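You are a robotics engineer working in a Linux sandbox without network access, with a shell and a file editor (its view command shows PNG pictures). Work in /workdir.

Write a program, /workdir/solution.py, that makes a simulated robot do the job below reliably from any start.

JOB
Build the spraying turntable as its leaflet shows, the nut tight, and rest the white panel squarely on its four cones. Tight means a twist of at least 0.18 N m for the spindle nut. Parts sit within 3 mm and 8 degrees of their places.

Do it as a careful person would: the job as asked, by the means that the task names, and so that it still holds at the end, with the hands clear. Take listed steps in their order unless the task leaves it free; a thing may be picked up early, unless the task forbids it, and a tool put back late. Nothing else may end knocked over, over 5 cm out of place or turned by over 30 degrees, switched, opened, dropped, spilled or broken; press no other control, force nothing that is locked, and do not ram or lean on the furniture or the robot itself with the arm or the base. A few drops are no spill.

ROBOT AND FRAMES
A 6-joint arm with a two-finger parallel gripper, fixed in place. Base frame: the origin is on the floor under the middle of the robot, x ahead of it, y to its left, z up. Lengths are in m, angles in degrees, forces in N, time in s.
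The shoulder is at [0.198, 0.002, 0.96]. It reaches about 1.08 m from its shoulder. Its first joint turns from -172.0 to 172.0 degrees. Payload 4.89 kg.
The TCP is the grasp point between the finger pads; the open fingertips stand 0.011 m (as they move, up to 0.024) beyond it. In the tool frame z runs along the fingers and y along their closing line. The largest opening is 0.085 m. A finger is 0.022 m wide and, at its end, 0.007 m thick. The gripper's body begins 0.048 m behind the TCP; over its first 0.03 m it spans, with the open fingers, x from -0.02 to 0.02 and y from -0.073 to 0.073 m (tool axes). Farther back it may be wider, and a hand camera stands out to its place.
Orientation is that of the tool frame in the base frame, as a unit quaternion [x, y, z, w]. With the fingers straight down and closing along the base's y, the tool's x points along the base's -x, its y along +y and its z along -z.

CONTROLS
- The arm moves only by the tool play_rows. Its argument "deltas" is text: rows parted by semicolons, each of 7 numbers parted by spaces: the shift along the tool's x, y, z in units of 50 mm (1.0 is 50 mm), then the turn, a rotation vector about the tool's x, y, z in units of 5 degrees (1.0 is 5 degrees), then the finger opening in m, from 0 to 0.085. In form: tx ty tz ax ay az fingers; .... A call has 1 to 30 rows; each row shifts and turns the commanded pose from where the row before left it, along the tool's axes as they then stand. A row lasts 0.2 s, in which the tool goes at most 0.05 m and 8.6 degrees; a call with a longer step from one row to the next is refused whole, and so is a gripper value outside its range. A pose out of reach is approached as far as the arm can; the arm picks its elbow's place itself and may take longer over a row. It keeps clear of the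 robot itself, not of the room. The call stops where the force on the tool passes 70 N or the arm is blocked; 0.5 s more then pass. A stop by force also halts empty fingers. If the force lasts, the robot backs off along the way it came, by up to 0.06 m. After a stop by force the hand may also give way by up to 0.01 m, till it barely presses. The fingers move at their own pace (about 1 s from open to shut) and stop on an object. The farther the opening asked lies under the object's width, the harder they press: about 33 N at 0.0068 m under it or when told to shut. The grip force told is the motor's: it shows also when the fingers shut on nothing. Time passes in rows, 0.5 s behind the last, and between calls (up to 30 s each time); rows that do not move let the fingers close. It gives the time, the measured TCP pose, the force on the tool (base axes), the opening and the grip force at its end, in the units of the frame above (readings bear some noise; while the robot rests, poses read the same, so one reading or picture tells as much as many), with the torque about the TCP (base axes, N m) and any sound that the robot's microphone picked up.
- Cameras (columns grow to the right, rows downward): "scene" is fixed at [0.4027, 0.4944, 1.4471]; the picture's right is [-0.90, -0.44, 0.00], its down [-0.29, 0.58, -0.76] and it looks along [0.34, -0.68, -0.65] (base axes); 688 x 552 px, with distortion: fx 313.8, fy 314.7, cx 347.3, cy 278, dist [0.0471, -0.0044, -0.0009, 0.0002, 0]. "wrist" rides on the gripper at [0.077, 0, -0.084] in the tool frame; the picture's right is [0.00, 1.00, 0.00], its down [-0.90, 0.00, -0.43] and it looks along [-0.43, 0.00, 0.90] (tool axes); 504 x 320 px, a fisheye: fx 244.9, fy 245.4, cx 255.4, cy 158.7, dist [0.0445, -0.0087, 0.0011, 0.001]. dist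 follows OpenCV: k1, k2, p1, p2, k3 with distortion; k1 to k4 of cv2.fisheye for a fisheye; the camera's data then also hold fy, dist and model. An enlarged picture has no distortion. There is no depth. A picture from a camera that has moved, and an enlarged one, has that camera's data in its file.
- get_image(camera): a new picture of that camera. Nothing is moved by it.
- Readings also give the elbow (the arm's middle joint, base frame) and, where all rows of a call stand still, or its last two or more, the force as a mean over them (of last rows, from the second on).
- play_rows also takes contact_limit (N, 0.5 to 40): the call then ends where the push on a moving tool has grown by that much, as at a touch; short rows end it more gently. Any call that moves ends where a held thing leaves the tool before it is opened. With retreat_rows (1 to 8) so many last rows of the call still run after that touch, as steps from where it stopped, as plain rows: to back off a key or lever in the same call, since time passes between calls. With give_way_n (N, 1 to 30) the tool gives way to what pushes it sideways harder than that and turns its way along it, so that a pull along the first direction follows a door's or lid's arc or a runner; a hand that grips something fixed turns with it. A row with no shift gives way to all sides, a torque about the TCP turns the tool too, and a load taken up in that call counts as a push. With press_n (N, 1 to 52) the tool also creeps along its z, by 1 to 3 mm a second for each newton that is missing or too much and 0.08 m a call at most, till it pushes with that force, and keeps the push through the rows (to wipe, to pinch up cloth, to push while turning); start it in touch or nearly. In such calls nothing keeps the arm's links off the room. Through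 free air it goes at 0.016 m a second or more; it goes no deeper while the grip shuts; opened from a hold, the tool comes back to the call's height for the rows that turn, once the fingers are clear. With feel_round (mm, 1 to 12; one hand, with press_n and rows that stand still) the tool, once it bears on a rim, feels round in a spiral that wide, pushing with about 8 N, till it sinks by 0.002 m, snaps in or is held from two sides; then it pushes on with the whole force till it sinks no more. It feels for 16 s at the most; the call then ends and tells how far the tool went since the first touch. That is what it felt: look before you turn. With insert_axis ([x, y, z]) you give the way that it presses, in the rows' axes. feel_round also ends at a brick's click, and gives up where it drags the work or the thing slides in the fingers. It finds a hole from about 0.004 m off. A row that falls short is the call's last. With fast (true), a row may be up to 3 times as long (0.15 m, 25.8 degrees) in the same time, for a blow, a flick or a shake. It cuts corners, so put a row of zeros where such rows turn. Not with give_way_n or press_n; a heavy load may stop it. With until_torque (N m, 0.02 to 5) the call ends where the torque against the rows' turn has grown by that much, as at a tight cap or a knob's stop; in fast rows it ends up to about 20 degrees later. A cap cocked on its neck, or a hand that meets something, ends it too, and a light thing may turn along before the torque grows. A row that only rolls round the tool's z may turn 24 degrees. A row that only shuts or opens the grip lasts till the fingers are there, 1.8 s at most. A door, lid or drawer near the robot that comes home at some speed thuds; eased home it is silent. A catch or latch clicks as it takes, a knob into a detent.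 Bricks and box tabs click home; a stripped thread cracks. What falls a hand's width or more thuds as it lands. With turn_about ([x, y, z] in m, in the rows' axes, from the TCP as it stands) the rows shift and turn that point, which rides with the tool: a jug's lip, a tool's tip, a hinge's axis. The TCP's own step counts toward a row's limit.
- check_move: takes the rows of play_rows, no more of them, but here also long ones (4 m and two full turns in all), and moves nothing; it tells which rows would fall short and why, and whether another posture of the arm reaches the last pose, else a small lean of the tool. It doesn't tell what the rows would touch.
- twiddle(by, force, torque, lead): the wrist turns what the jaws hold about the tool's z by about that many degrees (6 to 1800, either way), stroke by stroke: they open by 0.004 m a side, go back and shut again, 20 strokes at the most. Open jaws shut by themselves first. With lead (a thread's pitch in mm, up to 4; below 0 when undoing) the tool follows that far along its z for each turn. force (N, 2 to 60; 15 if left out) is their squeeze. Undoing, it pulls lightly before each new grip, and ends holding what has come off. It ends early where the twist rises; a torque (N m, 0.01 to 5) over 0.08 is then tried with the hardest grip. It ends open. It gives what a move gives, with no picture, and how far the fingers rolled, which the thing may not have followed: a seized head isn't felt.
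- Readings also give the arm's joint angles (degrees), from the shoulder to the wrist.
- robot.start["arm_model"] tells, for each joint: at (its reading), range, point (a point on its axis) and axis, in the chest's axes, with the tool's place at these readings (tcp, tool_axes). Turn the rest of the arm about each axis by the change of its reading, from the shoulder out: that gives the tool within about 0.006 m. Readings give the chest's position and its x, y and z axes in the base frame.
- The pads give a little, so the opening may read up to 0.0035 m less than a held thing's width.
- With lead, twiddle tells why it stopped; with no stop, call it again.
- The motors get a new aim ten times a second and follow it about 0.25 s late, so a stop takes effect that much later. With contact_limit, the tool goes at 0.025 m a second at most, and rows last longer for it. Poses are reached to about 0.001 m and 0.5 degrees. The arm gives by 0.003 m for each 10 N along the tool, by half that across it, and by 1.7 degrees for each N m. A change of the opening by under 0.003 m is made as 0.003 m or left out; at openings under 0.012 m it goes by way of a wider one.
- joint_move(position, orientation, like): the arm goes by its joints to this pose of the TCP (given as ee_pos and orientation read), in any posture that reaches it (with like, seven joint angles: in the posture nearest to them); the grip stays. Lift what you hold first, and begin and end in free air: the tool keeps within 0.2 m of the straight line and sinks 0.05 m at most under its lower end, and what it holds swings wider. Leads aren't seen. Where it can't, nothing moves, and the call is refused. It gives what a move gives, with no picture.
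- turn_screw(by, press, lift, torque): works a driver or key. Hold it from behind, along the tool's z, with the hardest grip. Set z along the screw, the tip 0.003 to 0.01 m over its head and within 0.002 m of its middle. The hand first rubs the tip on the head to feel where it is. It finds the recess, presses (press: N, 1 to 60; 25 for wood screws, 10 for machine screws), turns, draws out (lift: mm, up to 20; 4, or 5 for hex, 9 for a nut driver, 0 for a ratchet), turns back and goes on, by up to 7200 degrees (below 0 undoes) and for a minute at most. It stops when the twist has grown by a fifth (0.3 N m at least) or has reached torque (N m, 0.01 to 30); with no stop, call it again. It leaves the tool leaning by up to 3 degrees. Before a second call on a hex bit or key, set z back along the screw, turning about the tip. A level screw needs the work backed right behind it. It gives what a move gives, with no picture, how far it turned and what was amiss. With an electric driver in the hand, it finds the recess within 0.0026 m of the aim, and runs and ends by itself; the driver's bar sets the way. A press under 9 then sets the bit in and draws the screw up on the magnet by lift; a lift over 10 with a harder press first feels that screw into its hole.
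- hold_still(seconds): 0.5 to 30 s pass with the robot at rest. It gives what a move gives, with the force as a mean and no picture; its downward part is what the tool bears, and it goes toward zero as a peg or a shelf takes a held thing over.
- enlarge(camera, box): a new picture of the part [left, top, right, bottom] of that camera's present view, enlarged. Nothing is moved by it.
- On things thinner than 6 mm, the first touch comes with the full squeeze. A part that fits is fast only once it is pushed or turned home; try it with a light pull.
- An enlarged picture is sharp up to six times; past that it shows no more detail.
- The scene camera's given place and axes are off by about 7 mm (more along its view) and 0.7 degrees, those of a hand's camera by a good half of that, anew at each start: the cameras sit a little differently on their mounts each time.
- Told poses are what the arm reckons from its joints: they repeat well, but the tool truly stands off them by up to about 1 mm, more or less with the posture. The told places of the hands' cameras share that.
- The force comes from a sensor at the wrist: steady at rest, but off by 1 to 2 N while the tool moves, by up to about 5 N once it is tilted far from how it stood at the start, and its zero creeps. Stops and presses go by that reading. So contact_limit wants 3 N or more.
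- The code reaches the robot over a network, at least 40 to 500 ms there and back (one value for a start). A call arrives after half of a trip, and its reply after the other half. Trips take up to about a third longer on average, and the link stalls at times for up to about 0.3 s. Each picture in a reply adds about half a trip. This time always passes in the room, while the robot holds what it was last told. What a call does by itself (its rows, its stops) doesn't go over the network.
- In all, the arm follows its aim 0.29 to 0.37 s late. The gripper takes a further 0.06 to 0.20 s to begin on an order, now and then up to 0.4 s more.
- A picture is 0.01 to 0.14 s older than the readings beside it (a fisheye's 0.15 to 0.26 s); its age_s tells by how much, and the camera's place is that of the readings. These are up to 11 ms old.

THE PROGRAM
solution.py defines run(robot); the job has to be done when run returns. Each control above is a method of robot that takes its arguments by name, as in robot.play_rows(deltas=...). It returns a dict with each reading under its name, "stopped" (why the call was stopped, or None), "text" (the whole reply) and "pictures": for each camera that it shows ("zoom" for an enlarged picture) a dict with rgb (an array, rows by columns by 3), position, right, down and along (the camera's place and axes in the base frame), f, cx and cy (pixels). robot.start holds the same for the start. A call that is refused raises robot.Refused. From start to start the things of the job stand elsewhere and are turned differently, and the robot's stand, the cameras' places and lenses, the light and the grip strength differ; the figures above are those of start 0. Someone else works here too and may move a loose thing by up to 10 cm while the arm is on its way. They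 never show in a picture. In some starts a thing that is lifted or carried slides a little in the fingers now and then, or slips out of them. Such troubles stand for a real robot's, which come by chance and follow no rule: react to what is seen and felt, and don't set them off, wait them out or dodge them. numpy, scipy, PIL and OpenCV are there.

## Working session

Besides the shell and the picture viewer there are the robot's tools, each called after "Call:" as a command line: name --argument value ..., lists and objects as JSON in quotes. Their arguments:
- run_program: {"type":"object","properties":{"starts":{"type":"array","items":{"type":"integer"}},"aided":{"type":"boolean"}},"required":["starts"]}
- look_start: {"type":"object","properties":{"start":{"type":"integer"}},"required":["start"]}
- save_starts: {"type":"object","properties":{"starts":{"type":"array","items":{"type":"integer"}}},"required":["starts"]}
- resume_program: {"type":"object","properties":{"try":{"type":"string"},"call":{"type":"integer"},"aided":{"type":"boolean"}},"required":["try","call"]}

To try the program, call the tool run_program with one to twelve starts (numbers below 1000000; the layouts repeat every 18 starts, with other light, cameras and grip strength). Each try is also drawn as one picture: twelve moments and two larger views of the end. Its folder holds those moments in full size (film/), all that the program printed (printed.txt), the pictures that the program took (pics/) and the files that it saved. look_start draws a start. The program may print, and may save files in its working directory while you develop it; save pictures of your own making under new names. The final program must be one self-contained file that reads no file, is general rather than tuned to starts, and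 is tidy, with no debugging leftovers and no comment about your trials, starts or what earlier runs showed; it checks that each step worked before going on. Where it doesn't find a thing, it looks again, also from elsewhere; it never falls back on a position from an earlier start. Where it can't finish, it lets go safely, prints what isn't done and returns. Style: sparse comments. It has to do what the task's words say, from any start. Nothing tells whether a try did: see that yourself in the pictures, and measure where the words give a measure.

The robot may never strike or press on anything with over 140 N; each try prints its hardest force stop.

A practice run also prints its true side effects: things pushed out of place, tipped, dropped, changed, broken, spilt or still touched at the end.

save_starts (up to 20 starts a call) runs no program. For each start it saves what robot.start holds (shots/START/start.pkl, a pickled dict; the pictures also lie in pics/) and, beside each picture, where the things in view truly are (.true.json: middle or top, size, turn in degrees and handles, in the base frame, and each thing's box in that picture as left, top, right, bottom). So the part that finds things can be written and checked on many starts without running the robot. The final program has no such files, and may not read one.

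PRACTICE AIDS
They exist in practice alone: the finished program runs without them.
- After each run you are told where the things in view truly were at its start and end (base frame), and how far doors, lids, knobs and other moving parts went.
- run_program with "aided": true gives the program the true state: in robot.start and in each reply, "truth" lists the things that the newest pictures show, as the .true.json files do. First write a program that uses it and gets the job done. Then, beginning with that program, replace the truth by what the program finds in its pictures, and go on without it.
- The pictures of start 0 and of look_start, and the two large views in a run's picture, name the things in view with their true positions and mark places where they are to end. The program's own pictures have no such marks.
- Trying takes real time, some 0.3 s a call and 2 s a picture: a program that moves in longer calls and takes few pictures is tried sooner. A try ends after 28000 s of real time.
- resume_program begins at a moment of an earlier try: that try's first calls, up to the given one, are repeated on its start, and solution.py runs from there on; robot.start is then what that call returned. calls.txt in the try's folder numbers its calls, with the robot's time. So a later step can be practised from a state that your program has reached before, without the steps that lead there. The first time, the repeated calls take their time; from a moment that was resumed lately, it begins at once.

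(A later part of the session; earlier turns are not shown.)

Call:
run_program --starts '[13,11,3,10]'

```text
start 13: the program ran to its end; ended at 2569 s after 1049 calls; force stops 0; side effects: none; picture: runs/026_start13/film.png
truly, at the start (base frame, m): ball caster middle [0.549, -0.412, 0.761], turned 127.0 degrees; ball caster middle [0.641, -0.596, 0.761], turned 177.0 degrees; ball caster middle [0.483, -0.281, 0.761], turned 48.0 degrees; ball caster middle [0.477, -0.487, 0.761], turned -64.0 degrees; ball caster middle [0.506, -0.605, 0.761], turned -128.0 degrees; nylon bush middle [0.455, -0.136, 0.775], turned -121.0 degrees; platter middle [0.627, 0.043, 0.761], turned -108.0 degrees; retaining collar middle [0.675, -0.116, 0.753], turned -45.0 degrees; painting cone middle [0.531, -0.499, 0.774], turned -18.0 degrees; painting cone middle [0.699, -0.362, 0.774], turned -89.0 degrees; painting cone middle [0.66, -0.362, 0.774], turned -125.0 degrees; painting cone middle [0.611, -0.44, 0.774], turned -21.0 degrees; primed panel middle [0.707, -0.477, 0.756], turned -87.0 degrees; spindle nut middle [0.449, 0.064, 0.756], turned 6.0 degrees; turntable base middle [0.612, -0.247, 0.795], turned -90.0 degrees; turntable parts board middle [0.602, -0.247, 0.744], turned -90.0 degrees
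truly, at the end (base frame, m): platter middle [0.613, -0.247, 0.802], turned -90.0 degrees; retaining collar middle [0.612, -0.247, 0.821], turned -74.0 degrees; painting cone middle [0.592, -0.187, 0.824], turned -48.0 degrees; painting cone middle [0.632, -0.187, 0.824], turned 1.0 degrees; painting cone middle [0.629, -0.307, 0.825], turned -114.0 degrees; painting cone middle [0.593, -0.307, 0.824], turned 10.0 degrees; primed panel middle [0.65, -0.297, 0.827], turned -92.0 degrees; spindle nut middle [0.612, -0.247, 0.832], turned -16.0 degrees; turntable leaflet middle [0.885, -0.262, 0.873], turned -90.0 degrees; turntable base middle [0.612, -0.247, 0.795], turned -90.0 degrees; turntable parts board middle [0.602, -0.247, 0.744], turned -90.0 degrees; tester case leaflet middle [1.096, -0.467, 0.873], turned -90.0 degrees
Looking again: the platter slipped out.
Looking again: the panel slipped out.
Stopped: the panel was not found.
Not done: 1 x panel.
cpu 1074 built 13

start 11: the program ran to its end; ended at 1173 s after 744 calls; force stops 0; side effects: none; picture: runs/026_start11/film.png
truly, at the start (base frame, m): ball caster middle [0.5, -0.26, 0.761], turned -113.0 degrees; ball caster middle [0.515, -0.085, 0.761], turned -123.0 degrees; ball caster middle [0.677, -0.4, 0.761], turned 28.0 degrees; ball caster middle [0.62, -0.302, 0.761], turned -73.0 degrees; ball caster middle [0.56, -0.421, 0.761], turned 155.0 degrees; nylon bush middle [0.537, 0.033, 0.775], turned -90.0 degrees; platter middle [0.754, 0.23, 0.761], turned -4.0 degrees; retaining collar middle [0.512, 0.087, 0.753], turned 163.0 degrees; painting cone middle [0.526, -0.208, 0.774], turned -69.0 degrees; painting cone middle [0.732, -0.432, 0.774], turned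 179.0 degrees; painting cone middle [0.493, -0.139, 0.774], turned 177.0 degrees; painting cone middle [0.657, -0.355, 0.774], turned -25.0 degrees; primed panel middle [0.765, -0.297, 0.756], turned -109.0 degrees; spindle nut middle [0.537, -0.019, 0.756], turned 71.0 degrees; turntable base middle [0.662, -0.097, 0.795], turned -90.0 degrees; turntable parts board middle [0.652, -0.097, 0.744], turned -90.0 degrees
truly, at the end (base frame, m): platter middle [0.662, -0.096, 0.802], turned -86.0 degrees; painting cone middle [0.678, -0.035, 0.824], turned -35.0 degrees; painting cone middle [0.638, -0.038, 0.824], turned 152.0 degrees; painting cone middle [0.646, -0.157, 0.824], turned 8.0 degrees; primed panel middle [0.663, -0.097, 0.856], turned 94.0 degrees; turntable base middle [0.662, -0.097, 0.795], turned -90.0 degrees; turntable parts board middle [0.652, -0.097, 0.744], turned -90.0 degrees; turntable leaflet middle [0.933, -0.106, 0.873], turned -89.0 degrees
Looking again: the platter slipped out.
Looking again: the panel slipped out.
Looking again: the fingers met something beside the panel.
The turntable is built.
cpu 260 built 14

start 3: the program ran to its end; ended at 2809 s after 959 calls; force stops 0; side effects: none; picture: runs/026_start3/film.png
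truly, at the start (base frame, m): ball caster middle [0.49, -0.017, 0.761], turned -87.0 degrees; ball caster middle [0.551, -0.18, 0.761], turned -2.0 degrees; ball caster middle [0.642, -0.29, 0.761], turned -162.0 degrees; ball caster middle [0.654, -0.235, 0.761], turned 136.0 degrees; ball caster middle [0.546, -0.048, 0.761], turned 164.0 degrees; nylon bush middle [0.583, -0.239, 0.775], turned 99.0 degrees; platter middle [0.701, 0.093, 0.761], turned 0.0 degrees; retaining collar middle [0.566, 0.13, 0.753], turned -143.0 degrees; painting cone middle [0.531, -0.401, 0.774], turned -132.0 degrees; painting cone middle [0.511, -0.163, 0.774], turned 126.0 degrees; painting cone middle [0.757, -0.314, 0.774], turned -8.0 degrees; painting cone middle [0.63, -0.358, 0.774], turned 61.0 degrees; primed panel middle [0.747, -0.437, 0.756], turned 92.0 degrees; spindle nut middle [0.477, 0.215, 0.75], turned -105.0 degrees; turntable base middle [0.662, -0.097, 0.795], turned -90.0 degrees; turntable parts board middle [0.652, -0.097, 0.744], turned -90.0 degrees
truly, at the end (base frame, m): platter middle [0.662, -0.096, 0.802], turned 90.0 degrees; retaining collar middle [0.663, -0.097, 0.821], turned -144.0 degrees; painting cone middle [0.642, -0.036, 0.824], turned -161.0 degrees; painting cone middle [0.682, -0.156, 0.824], turned 95.0 degrees; painting cone middle [0.682, -0.036, 0.824], turned 22.0 degrees; painting cone middle [0.642, -0.156, 0.824], turned 91.0 degrees; primed panel middle [0.698, -0.203, 0.777], turned -148.0 degrees; spindle nut middle [0.662, -0.097, 0.832], turned -136.0 degrees; turntable leaflet middle [0.927, -0.097, 0.873], turned -90.0 degrees; turntable base middle [0.662, -0.097, 0.795], turned -90.0 degrees; turntable parts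 board middle [0.652, -0.097, 0.744], turned -90.0 degrees; tester case leaflet middle [1.146, -0.317, 0.873], turned -90.0 degrees
Looking again: the platter slipped out.
Looking again: the panel slipped out.
Stopped: the panel was not found.
Not done: 1 x panel.
cpu 1070 built 13

start 10: the program ran to its end; ended at 1487 s after 910 calls; force stops 0; side effects: none; picture: runs/026_start10/film.png
truly, at the start (base frame, m): ball caster middle [0.482, -0.132, 0.761], turned 10.0 degrees; ball caster middle [0.598, -0.207, 0.761], turned 94.0 degrees; ball caster middle [0.581, -0.254, 0.761], turned -145.0 degrees; ball caster middle [0.551, -0.435, 0.761], turned 25.0 degrees; ball caster middle [0.6, -0.305, 0.761], turned -120.0 degrees; nylon bush middle [0.443, -0.043, 0.775], turned 112.0 degrees; platter middle [0.642, 0.153, 0.761], turned -90.0 degrees; retaining collar middle [0.434, 0.045, 0.751], turned 157.0 degrees; painting cone middle [0.499, -0.258, 0.774], turned -28.0 degrees; painting cone middle [0.49, -0.421, 0.774], turned -90.0 degrees; painting cone middle [0.445, -0.398, 0.774], turned -20.0 degrees; painting cone middle [0.465, -0.178, 0.774], turned 125.0 degrees; primed panel middle [0.697, -0.367, 0.756], turned 88.0 degrees; spindle nut middle [0.593, 0.028, 0.756], turned 11.0 degrees
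truly, at the end (base frame, m): platter middle [0.612, -0.096, 0.802], turned -90.0 degrees; painting cone middle [0.591, -0.035, 0.824], turned -152.0 degrees; painting cone middle [0.592, -0.156, 0.824], turned 11.0 degrees; painting cone middle [0.631, -0.035, 0.824], turned 154.0 degrees; primed panel middle [0.612, -0.097, 0.856], turned -89.0 degrees; turntable base middle [0.612, -0.097, 0.795], turned -90.0 degrees; turntable parts board middle [0.602, -0.097, 0.744], turned -90.0 degrees; turntable leaflet middle [0.877, -0.097, 0.873], turned -90.0 degrees
Looking again: the bush slipped out.
Looking again: the platter slipped out.
Looking again: the cone slipped out.
Looking again: the panel slipped out.
The turntable is built.
cpu 322 built 14
```

```bash
cd /workdir && ls && cat fin.py && python3 fin.py solution.py && wc -l solution.py
```

```text
__pycache__
e1.py
e2.py
e3.py
e4.py
e5.py
e6.py
e7.py
e8.py
e9.py
ed.py
fin.py
final_preview.py
meas.py
meas2.py
meas3.py
meas4.py
mk.sh
mont.py
nt.sh
o.png
off.py
p.pkl
p2.pkl
pics
runs
shots
solution.py
solution_dev_harness.py
src
src_old
src_old2
src_old3
src_old_ctxN
src_old_ctxN2
start0
t1.py
t10.py
t11.py
t12.py
t13.py
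t2.py
t20.py
t21.py
t22.py
t23.py
t24.py
t3.py
t30.py
t31.py
t32.py
t33.py
t34.py
t35.py
t36.py
t37.py
t38.py
t39.py
t4.py
t5.py
t6.py
t7.py
t8.py
t9.py
v.png
x_drop.py
x_drop.tpl
x_drop2.tpl
x_hand.py
import glob, ast, sys, re, collections
src = ''.join(open(f).read() for f in sorted(glob.glob('src/[a-e]_*.py')))
lines = [l for l in src.split('\n') if not l.strip().startswith('note(')]
out = '\n'.join(lines)
tree = ast.parse(out)
for i, l in enumerate(lines, 1):
    if len(l) > 120: print('long', i, len(l))
    if l != l.rstrip(): print('trailing', i)
assert 'note(' not in out and 'DEV' not in out
loads = collections.Counter()
for n in ast.walk(tree):
    if isinstance(n, ast.Name) and isinstance(n.ctx, ast.Load): loads[n.id] += 1
    if isinstance(n, ast.Attribute) and isinstance(n.ctx, ast.Load): loads[n.attr] += 1
for n in ast.walk(tree):
    if isinstance(n, (ast.FunctionDef, ast.ClassDef)) and not loads[n.name] and not n.name.startswith('__'): print('unused def', n.name)
    if isinstance(n, ast.Attribute) and isinstance(n.ctx, ast.Store) and not loads[n.attr]: print('unused attr', n.attr)
    if isinstance(n, ast.Name) and isinstance(n.ctx, ast.Store) and not loads[n.id] and n.id != '_': print('unused name', n.id, n.lineno)
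    if isinstance(n, (ast.Import, ast.ImportFrom)):
        for a in n.names:
            if not loads[a.asname or a.name]: print('unused import', a.name)
    if isinstance(n, ast.FunctionDef):
        used = {m.id for m in ast.walk(n) if isinstance(m, ast.Name) and isinstance(m.ctx, ast.Load)}
        for m in ast.walk(n):
            if isinstance(m, ast.Name) and isinstance(m.ctx, ast.Store) and m.id not in used and m.id != '_': print('unused local', n.name, m.id)
        for a in n.args.args:
            if a.arg not in used and a.arg != 'self': print('unused arg', n.name, a.arg)
import builtins
defined = set(dir(builtins))
for n in ast.walk(tree):
    if isinstance(n, (ast.FunctionDef, ast.ClassDef)): defined.add(n.name)
    if isinstance(n, ast.Name) and isinstance(n.ctx, ast.Store): defined.add(n.id)
    if isinstance(n, ast.arg): defined.add(n.arg)
    if isinstance(n, ast.alias): defined.add(n.asname or n.name)
    if isinstance(n, ast.ExceptHandler) and n.name: defined.add(n.name)
for n in ast.walk(tree):
    if isinstance(n, ast.Name) and n.id not in defined: print('undefined', n.id, n.lineno)
open(sys.argv[1], 'w').write(out)
print(len(lines), 'lines')
unused def run
1532 lines
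1531 solution.py
```

```bash
cd /workdir && sed -n 1,420p solution.py
```

```text
"""Builds the spraying turntable and rests the panel on its cones.

Parts are found and measured by fitting their known edges to the hand camera's pictures.
"""
import contextlib
import functools
import itertools
from collections import Counter, namedtuple

import cv2
import numpy as np
from scipy.spatial.transform import Rotation

MM = 0.001
DEG = np.pi / 180
UP = np.array([0.0, 0.0, 1.0])
inv = np.linalg.inv
norm = np.linalg.norm


class Setback(Exception):
    """A part was missed or lost; the job goes on after a new look round."""


class Trouble(Exception):
    """A step that cannot be finished."""


# Geometry

def frame(pos=(0, 0, 0), turn=(0, 0, 0)):
    pose = np.eye(4)
    pose[:3, :3] = Rotation.from_rotvec(turn).as_matrix()
    pose[:3, 3] = pos
    return pose


def apply(pose, points):
    return np.asarray(points) @ pose[:3, :3].T + pose[:3, 3]


def shifted(pose, by):
    return frame(by) @ pose


def upright(pos, yaw=0.0):
    return frame(pos, (0, 0, yaw))


def hand(pos, yaw=0.0, lean=0.0):
    """Fingers down; a lean above 0 raises the camera's side."""
    return upright(pos, yaw) @ frame(turn=(0, np.pi + lean, 0))


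def wrap(angle, period=2 * np.pi):
    return (angle + period / 2) % period - period / 2


def heading(pose):
    return np.arctan2(-pose[0, 1], pose[1, 1])


def tilt(pose):
    return np.arccos(np.clip(pose[2, 2], -1, 1))


def tipped(pos, way, angle):
    return upright(pos, way) @ frame(turn=(0, angle, 0))


def spun(pose, degrees):
    return [pose @ upright((0, 0, 0), angle * DEG) for angle in degrees]


def apart(a, b):
    return norm(a[:2, 3] - b[:2, 3])


def circle(angles):
    return np.stack([np.cos(angles), np.sin(angles), np.zeros_like(angles)], -1)


def grid(half_x, half_y, step):
    xs, ys = (np.arange(-round(h / step), round(h / step) + 1) * step for h in (half_x, half_y))
    return np.array([(x, y, 0.0) for x in xs for y in ys])


def fingertip(gap):
    """How far the fingertips stand beyond the TCP."""
    return np.sqrt(0.05715 ** 2 - (gap / 2 - 0.0055) ** 2) - 0.0329


def sightlines(points, eye):
    rays = eye - points
    rays /= norm(rays, axis=1, keepdims=True)
    return points[:, None] + rays[:, None] * np.geomspace(0.7 * MM, 0.11, 36)[:, None]


class Turned:
    """Round bodies (x, y, [(radius, height), ...]) and their sharp rims (x, y, radius, height), in mm."""

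    def __init__(self, bodies, rims):
        self.bodies = [(np.array([x, y, 0]) * MM, np.array(line) * MM) for x, y, line in bodies]
        self.radius = max(line[:, 0].max() for _, line in self.bodies)
        self.height = max(line[:, 1].max() for _, line in self.bodies)
        self.step = np.clip(self.radius / 14, 0.9 * MM, 2.5 * MM)
        points, tangents = [], []
        for x, y, radius, height in np.array(rims) * MM:
            count = int(np.clip(2 * np.pi * radius / self.step, 24, 90))
            angles = np.linspace(0, 2 * np.pi, count, endpoint=False)
            points.append(circle(angles) * radius + (x, y, height))
            tangents.append(circle(angles + np.pi / 2))
        self.points, self.tangents = np.vstack(points), np.vstack(tangents)
        self.skin = np.vstack([centre + circle(np.linspace(0, 2 * np.pi, 8 + int(radius / MM))) * radius + UP * height
                               for centre, line in self.bodies for a, b in zip(line, line[1:])
                               for radius, height in np.linspace(a, b, 2 + int(norm(b - a) / (8 * MM)))])

    def holds(self, points):
        inside = np.zeros(points.shape[:-1], bool)
        for centre, line in self.bodies:
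            radius = np.interp(points[..., 2], line[:, 1], line[:, 0], left=0, right=0)
            inside |= np.hypot(points[..., 0] - centre[0], points[..., 1] - centre[1]) < radius - 0.05 * MM
        return inside

    def edges(self, eye):
        points, tangents = [self.points], [self.tangents]
        for centre, line in self.bodies:
            way = eye - centre
            for (r0, z0), (r1, z1) in zip(line, line[1:]):
                count = round(np.hypot(r1 - r0, z1 - z0) / self.step * norm(way[:2]) / norm(way))
                if z1 - z0 < 0.3 * MM or not count:
                    continue
                slope = (r0 + (r1 - r0) * (way[2] - z0) / (z1 - z0)) / norm(way[:2])
                if abs(slope) < 0.95:
                    share = (np.arange(count) + 0.5) / count
                    for out in circle(np.arctan2(way[1], way[0]) + np.array([-1, 1]) * np.arccos(slope)):
                        along = out * (r1 - r0) + UP * (z1 - z0)
                        points.append(centre + out * r0 + UP * z0 + share[:, None] * along)
                        tangents.append(np.tile(along / norm(along), (len(share), 1)))
        return np.vstack(points), np.vstack(tangents)


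class Slab:
    """A block with eased edges, of which only the outline shows; sizes in mm."""

    def __init__(self, length, width, height, eased):
        self.half = np.array([length, width, height]) * MM / 2
        self.radius, self.height = norm(self.half[:2]), height * MM
        self.core = self.half - eased * MM
        self.eased = eased * MM
        self.skin = np.vstack([grid(*self.half[:2], 4 * MM) + UP * level for level in (0, self.height)])

    def holds(self, points):
        return np.all(np.abs(points - UP * self.half[2]) < self.core, axis=-1)

    def edges(self, eye):
        eye = eye - UP * self.half[2]
        points, tangents = [], []
        for axis, *signs in itertools.product(range(3), (-1, 1), (-1, 1)):
            along, across = np.eye(3)[axis], [k for k in range(3) if k != axis]
            corner = np.zeros(3)
            corner[across] = signs * self.core[across]
            out = np.cross(along, eye - corner)
            out *= np.sign(out @ np.sign(corner)) / norm(out)
            if np.all(out[across] * signs >= 0):
                steps = np.linspace(-0.92, 0.92, int(self.core[axis] / (1.5 * MM)))[:, None]
                points.append(corner + out * self.eased + steps * along * self.core[axis])
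                tangents.append(np.tile(along, (len(steps), 1)))
        return np.vstack(points) + UP * self.half[2], np.vstack(tangents)


def lathed(line, rims):
    return Turned([(0, 0, line)], [(0, 0, *rim) for rim in rims])


def platter(cones=(False,) * 4):
    """The platter, with a cone on each peg so marked."""
    posts = [(x, y, [(11, 8), (11, 30.5), (2, 58.5)] if cone else [(4, 8), (4, 15), (2.9, 18.5)])
             for (x, y), cone in zip(PEGS, cones)]
    return Turned([(0, 0, [(90, 0), (90, 8), (18.2, 8.01), (18.2, 25)])] + posts,
                  [(0, 0, 90, 0), (0, 0, 90, 8), (0, 0, 18.2, 25), (0, 0, 9.3, 25)]
                  + [(x, y, *line[end]) for x, y, line in posts for end in (0, -1)])


SOCKETS = circle(np.arange(5) * 72 * DEG)[:, :2] * 60
PEGS = np.array([(60, 20), (-60, 20), (60, -20), (-60, -20)])
BASE = Turned([(0, 0, [(85, 0), (85, 13), (82, 16)]), (0, 0, [(4, 16), (4, 90), (3, 92)])]
              + [(x, y, [(15.5, 16), (15.5, 23)]) for x, y in SOCKETS],
              [(0, 0, 85, 13), (0, 0, 82, 16), (0, 0, 3, 92)]
              + [(x, y, radius, 23) for x, y in SOCKETS for radius in (11.2, 15.5)])
SHAPES = {
    'caster': lathed([(10, 0), (11, 1), (11, 18.4), (8.5, 21), (6.4, 21.1), (5.4, 22.7), (4, 23.8), (2.2, 24.65),
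                      (0.1, 25)], [(10, 0), (11, 18.4), (8.5, 21), (6.5, 21)]),
    'bush': lathed([(17, 0), (17, 4), (9, 4.01), (9, 52)], [(17, 0), (17, 4), (9, 52), (4.45, 52)]),
    'platter': platter(),
    'collar': lathed([(14, 0), (14, 8)], [(14, 0), (14, 8), (4.45, 8)]),
    'nut': lathed([(9, 0), (9, 4.99), (15, 5), (15, 14)], [(9, 0), (15, 5), (15, 14), (4.3, 14)]),
    'cone': lathed([(11, 0), (11, 22), (2, 50)], [(11, 0), (2, 50)]),
    'panel': Slab(160, 56, 15, 2),
}
FLAT = ('platter', 'panel')


# Seeing

class View:
    """A picture of the hand camera. `mount` is the shared correction of the camera's told place."""

    def __init__(self, picture, mount, tool, gap):
        self.lens = {key: picture.get(key) for key in ('f', 'fy', 'cx', 'cy', 'dist')}
        self.told = np.eye(4)
        self.told[:3, :3] = Rotation.from_matrix(
            np.column_stack([picture[key] for key in ('right', 'down', 'along')])).as_matrix()
        self.told[:3, 3] = picture['position']
        self.mount, self.tool, self.gap = mount, tool, gap
        self.rgb = picture['rgb']
        self.size = np.array(self.rgb.shape[1::-1])
        self.tones = cv2.GaussianBlur(np.log(self.rgb.astype(np.float32) + 10), (0, 0), 0.8)
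        self.fields = {}

    @property
    def camera(self):
        return self.told @ self.mount

    @property
    def eye(self):
        return self.camera[:3, 3]

    def pixel(self, points):
        return project(self.lens, self.camera, points)

    def rays(self, pixels):
        lens = self.lens
        flat = (pixels + 0.5 - (lens['cx'], lens['cy'])) / (lens['f'], lens['fy'] or lens['f'])
        if lens['dist'] is not None:
            flat = cv2.fisheye.undistortPoints(flat[None], np.eye(3), np.asarray(lens['dist'], float))[0]
        return np.column_stack([flat, np.ones(len(flat))]) @ self.camera[:3, :3].T

    def grain(self, point):
        """The size of a pixel at that point."""
        return (point - self.eye) @ self.camera[:3, 2] / self.lens['f']

    def shows(self, points, margin=3):
        pixels = self.pixel(points)
        to_tool = inv(self.tool)
        x, y, z = np.moveaxis(sightlines(apply(to_tool, points), apply(to_tool, self.eye)), -1, 0)
        behind = fingertip(self.gap) + MM - z
        beside = np.abs(y) - self.gap / 2
        fingers = (behind > 0) & (np.abs(x) < 12 * MM + 0.1 * behind) & (beside > 0) & (beside < 10 * MM + behind / 2)
        return np.all((pixels > margin) & (pixels < self.size - margin), axis=1) & ~fingers.any(axis=1)

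    def sample(self, image, pixels):
        flat = pixels.reshape(-1, pixels.shape[-2], 2).astype(np.float32)
        values = cv2.remap(image, flat, None, cv2.INTER_LINEAR, borderMode=cv2.BORDER_REPLICATE)
        return values.reshape(*pixels.shape[:-1], -1)

    def edges(self):
        return edge_field(self.tones, 0.02, sharp=True)

    def field(self, blur):
        blur = round(max(blur, 0.5), 1)
        if blur not in self.fields:
            self.fields[blur] = cv2.GaussianBlur(self.edges, (0, 0), blur)
        return self.fields[blur]


def edge_field(tones, faint, sharp=False):
    """Edge strength (0 to 1) times the cosine and sine of twice the edge normal's angle."""
    gx, gy = (cv2.Sobel(tones, cv2.CV_32F, *order) / 8 for order in ((1, 0), (0, 1)))
    twice = np.arctan2(2 * (gx * gy).sum(2), (gx * gx - gy * gy).sum(2))
    slope = np.sqrt((gx * gx + gy * gy).sum(2))
    if sharp:
        pixels = np.dstack(np.indices(slope.shape, np.float32)[::-1])
        across = 2.5 * circle(twice / 2)[..., :2]
        beside = [cv2.remap(slope, pixels + way, None, cv2.INTER_LINEAR) for way in (across, -across)]
        slope = np.maximum(slope - np.mean(beside, axis=0), 0)
    return circle(twice)[..., :2] * (slope ** 2 / (slope ** 2 + faint ** 2))[..., None]


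def project(lens, camera, points):
    local = (np.asarray(points) - camera[:3, 3]) @ camera[:3, :3]
    if lens['dist'] is None:
        flat = local[..., :2] / np.maximum(local[..., 2:], 1e-3)
    else:
        off = norm(local[..., :2], axis=-1, keepdims=True) + 1e-9
        angle = np.arctan2(off, local[..., 2:])
        flat = local[..., :2] / off * angle * np.polyval([*lens['dist'][::-1], 1], angle ** 2)
    return flat * (lens['f'], lens['fy'] or lens['f']) + (lens['cx'] - 0.5, lens['cy'] - 0.5)


def outline(shape, pose, view, covers=(), whole=False):
    """The shape's edge points that face the camera, and their normals in the picture."""
    eye = apply(inv(pose), view.eye)
    points, tangents = shape.edges(eye)
    seen = ~shape.holds(sightlines(points, eye)).any(axis=1)
    for cover, place in covers:
        to_cover = inv(place)
        seen &= ~cover.holds(sightlines(apply(to_cover @ pose, points), apply(to_cover, view.eye))).any(axis=1)
    if not whole:
        seen &= view.shows(apply(pose, points))
    points, tangents = points[seen], tangents[seen]
    along = view.pixel(apply(pose, points + tangents * 1e-4)) - view.pixel(apply(pose, points))
    return points, along[:, ::-1] * (1, -1) / (norm(along, axis=1, keepdims=True) + 1e-12)


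def rate(shape, pose, view, shifts, step, covers=(), most=90):
    """How well the picture's edges follow the shape's, for each shift of its pose."""
    points, normals = outline(shape, pose, view, covers, whole=True)
    if len(points) < 8:
        return np.zeros(len(shifts))
    some = np.linspace(0, len(points) - 1, min(most, len(points))).astype(int)
    nx, ny = normals[some].T
    pixels = view.pixel(apply(pose, points[some]) + shifts[:, None])
    field = view.sample(view.field(0.4 * step / view.grain(pose[:3, 3])), pixels)
    within = np.all((pixels > 1) & (pixels < view.size - 2), axis=-1)
    return (within * (field[..., 0] * (nx * nx - ny * ny) + field[..., 1] * 2 * nx * ny)).mean(axis=1)


def seek(shape, poses, view, shifts, step, covers=(), count=1, most=90):
    """The likeliest of the poses, each at its best shift."""
    rated = []
    for pose in poses:
        scores = rate(shape, pose, view, shifts, step, covers, most)
        rated.append((scores.max(), shifted(pose, shifts[scores.argmax()])))
    return [pose for _, pose in sorted(rated, key=lambda entry: -entry[0])[:count]]


class Trace:
    """The picture's edges that lie within `reach` of the shape's."""

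    def __init__(self, shape, pose, view, reach, covers=()):
        self.view, self.grain = view, view.grain(apply(pose, UP * shape.height / 2))
        self.points, self.normals = outline(shape, pose, view, covers)
        self.pixels = view.pixel(apply(pose, self.points))
        self.weights = np.zeros(len(self.points))
        if not len(self.points):
            return
        span = max(2.0, reach / self.grain)
        steps = np.arange(-round(2 * span) - 2, round(2 * span) + 3) / 2
        lines = self.pixels[:, None] + self.normals[:, None] * steps[:, None]
        aside = (self.normals[:, ::-1] * (1, -1))[:, None]
        tones = np.mean([view.sample(view.tones, lines + aside * k) for k in (-2, -1, 0, 1, 2)], axis=0)
        slopes = norm(tones[:, 2:] - tones[:, :-2], axis=2)
        before, peak, after = slopes[:, :-2], slopes[:, 1:-1], slopes[:, 2:]
        steps = steps[2:-2]
        peaks = peak * (peak >= before) * (peak >= after)
        best = np.arange(len(peak)), np.argmax(peaks * np.exp(-(steps / span) ** 2), axis=1)
        bend = np.minimum(before[best] - 2 * peak[best] + after[best], -1e-9)
        offsets = steps[best[1]] + np.clip((before[best] - after[best]) / bend / 4, -0.5, 0.5)
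        self.pixels = self.pixels + self.normals * offsets[:, None]
        self.weights = peaks[best] ** 2 / (peaks[best] ** 2 + 0.03 ** 2)

    def misses(self, pose):
        return ((self.view.pixel(apply(pose, self.points)) - self.pixels) * self.normals).sum(axis=1) * self.grain

    def match(self, pose):
        """The share of the edges that the picture bears out, with all directions counting alike."""
        if len(self.points) < 10:
            return 0.0
        hits = self.weights * np.exp(-(self.misses(pose) / max(0.25 * MM, self.grain)) ** 2)
        return np.average(hits, weights=1 / ((self.normals @ self.normals.T) ** 4).sum(axis=1))


def solve(misses, weights, values, spread, outlier):
    """Robust least squares; `spread` says how far each value is expected to stray from zero."""
    free = np.flatnonzero(spread)
    values = values.copy()
    for _ in range(4):
        now = misses(values)
        slopes = np.column_stack([(misses(values + 1e-6 * np.eye(len(values))[k]) - now) / 1e-6 for k in free])
        trust = weights / (1 + (now / outlier) ** 2) / (0.5 * MM) ** 2
        prior = 1 / spread[free] ** 2
        values[free] -= np.linalg.solve(slopes.T @ (slopes * trust[:, None]) + np.diag(prior),
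                                        slopes.T @ (trust * now) + prior * values[free])
    return values


def fit(shape, guess, views, shift, turn=(0, 0, 0), reach=2 * MM, covers=(), axes=np.eye(3)):
    """Refines a pose, with the expected errors `shift` (mm) and `turn` (degrees) along `axes`.

    Returns the pose and its match in the view that agrees least.
    """
    pivot = np.eye(4)
    pivot[:3, :3], pivot[:3, 3] = axes, apply(guess, UP * shape.height / 2)
    rest = inv(pivot) @ guess
    spread = np.r_[np.multiply(shift, MM), np.multiply(turn, DEG)]
    values = np.zeros(6)

    def posed(change):
        return pivot @ frame(change[:3], change[3:]) @ rest

    def misses(change):
        pose = posed(change)
        return np.concatenate([trace.misses(pose) for trace in traces])

    for span in np.geomspace(reach, 0.4 * MM, 4):
        traces = [Trace(shape, posed(values), view, span, covers) for view in views]
        weights = np.concatenate([trace.weights for trace in traces])
        if len(weights) < 20:
            return guess, 0.0
        values = solve(misses, weights, values, spread, max(span, traces[0].grain) / 3)
    return posed(values), min(trace.match(posed(values)) for trace in traces)


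def blue_disc(view):
    """The rough middle of the base's foot, from the bluest round patch and its size, or None."""
    blueness = view.tones[..., 2] - view.tones[..., 0]
    found = []
    for level in np.arange(1.0, -0.3, -0.06):
        mask = cv2.morphologyEx((blueness > level).astype(np.uint8), cv2.MORPH_OPEN, np.ones((3, 3)))
        for patch in cv2.findContours(mask, cv2.RETR_EXTERNAL, cv2.CHAIN_APPROX_NONE)[0]:
            rays = view.rays(patch[:, 0].astype(float))
            if len(patch) < 60 or rays[:, 2].max() > -0.2:
                continue
            rim = (rays[:, :2] / -rays[:, 2:]).astype(np.float32)
            middle, radius = cv2.minEnclosingCircle(rim)
            drop = BASE.radius / np.sqrt(cv2.contourArea(cv2.convexHull(rim)) / np.pi + 1e-9)
            if cv2.contourArea(rim) > 0.8 * np.pi * radius ** 2 and drop < 0.7:
                found.append(view.eye + drop * np.array([*middle, -1]) - UP * 12 * MM)
```

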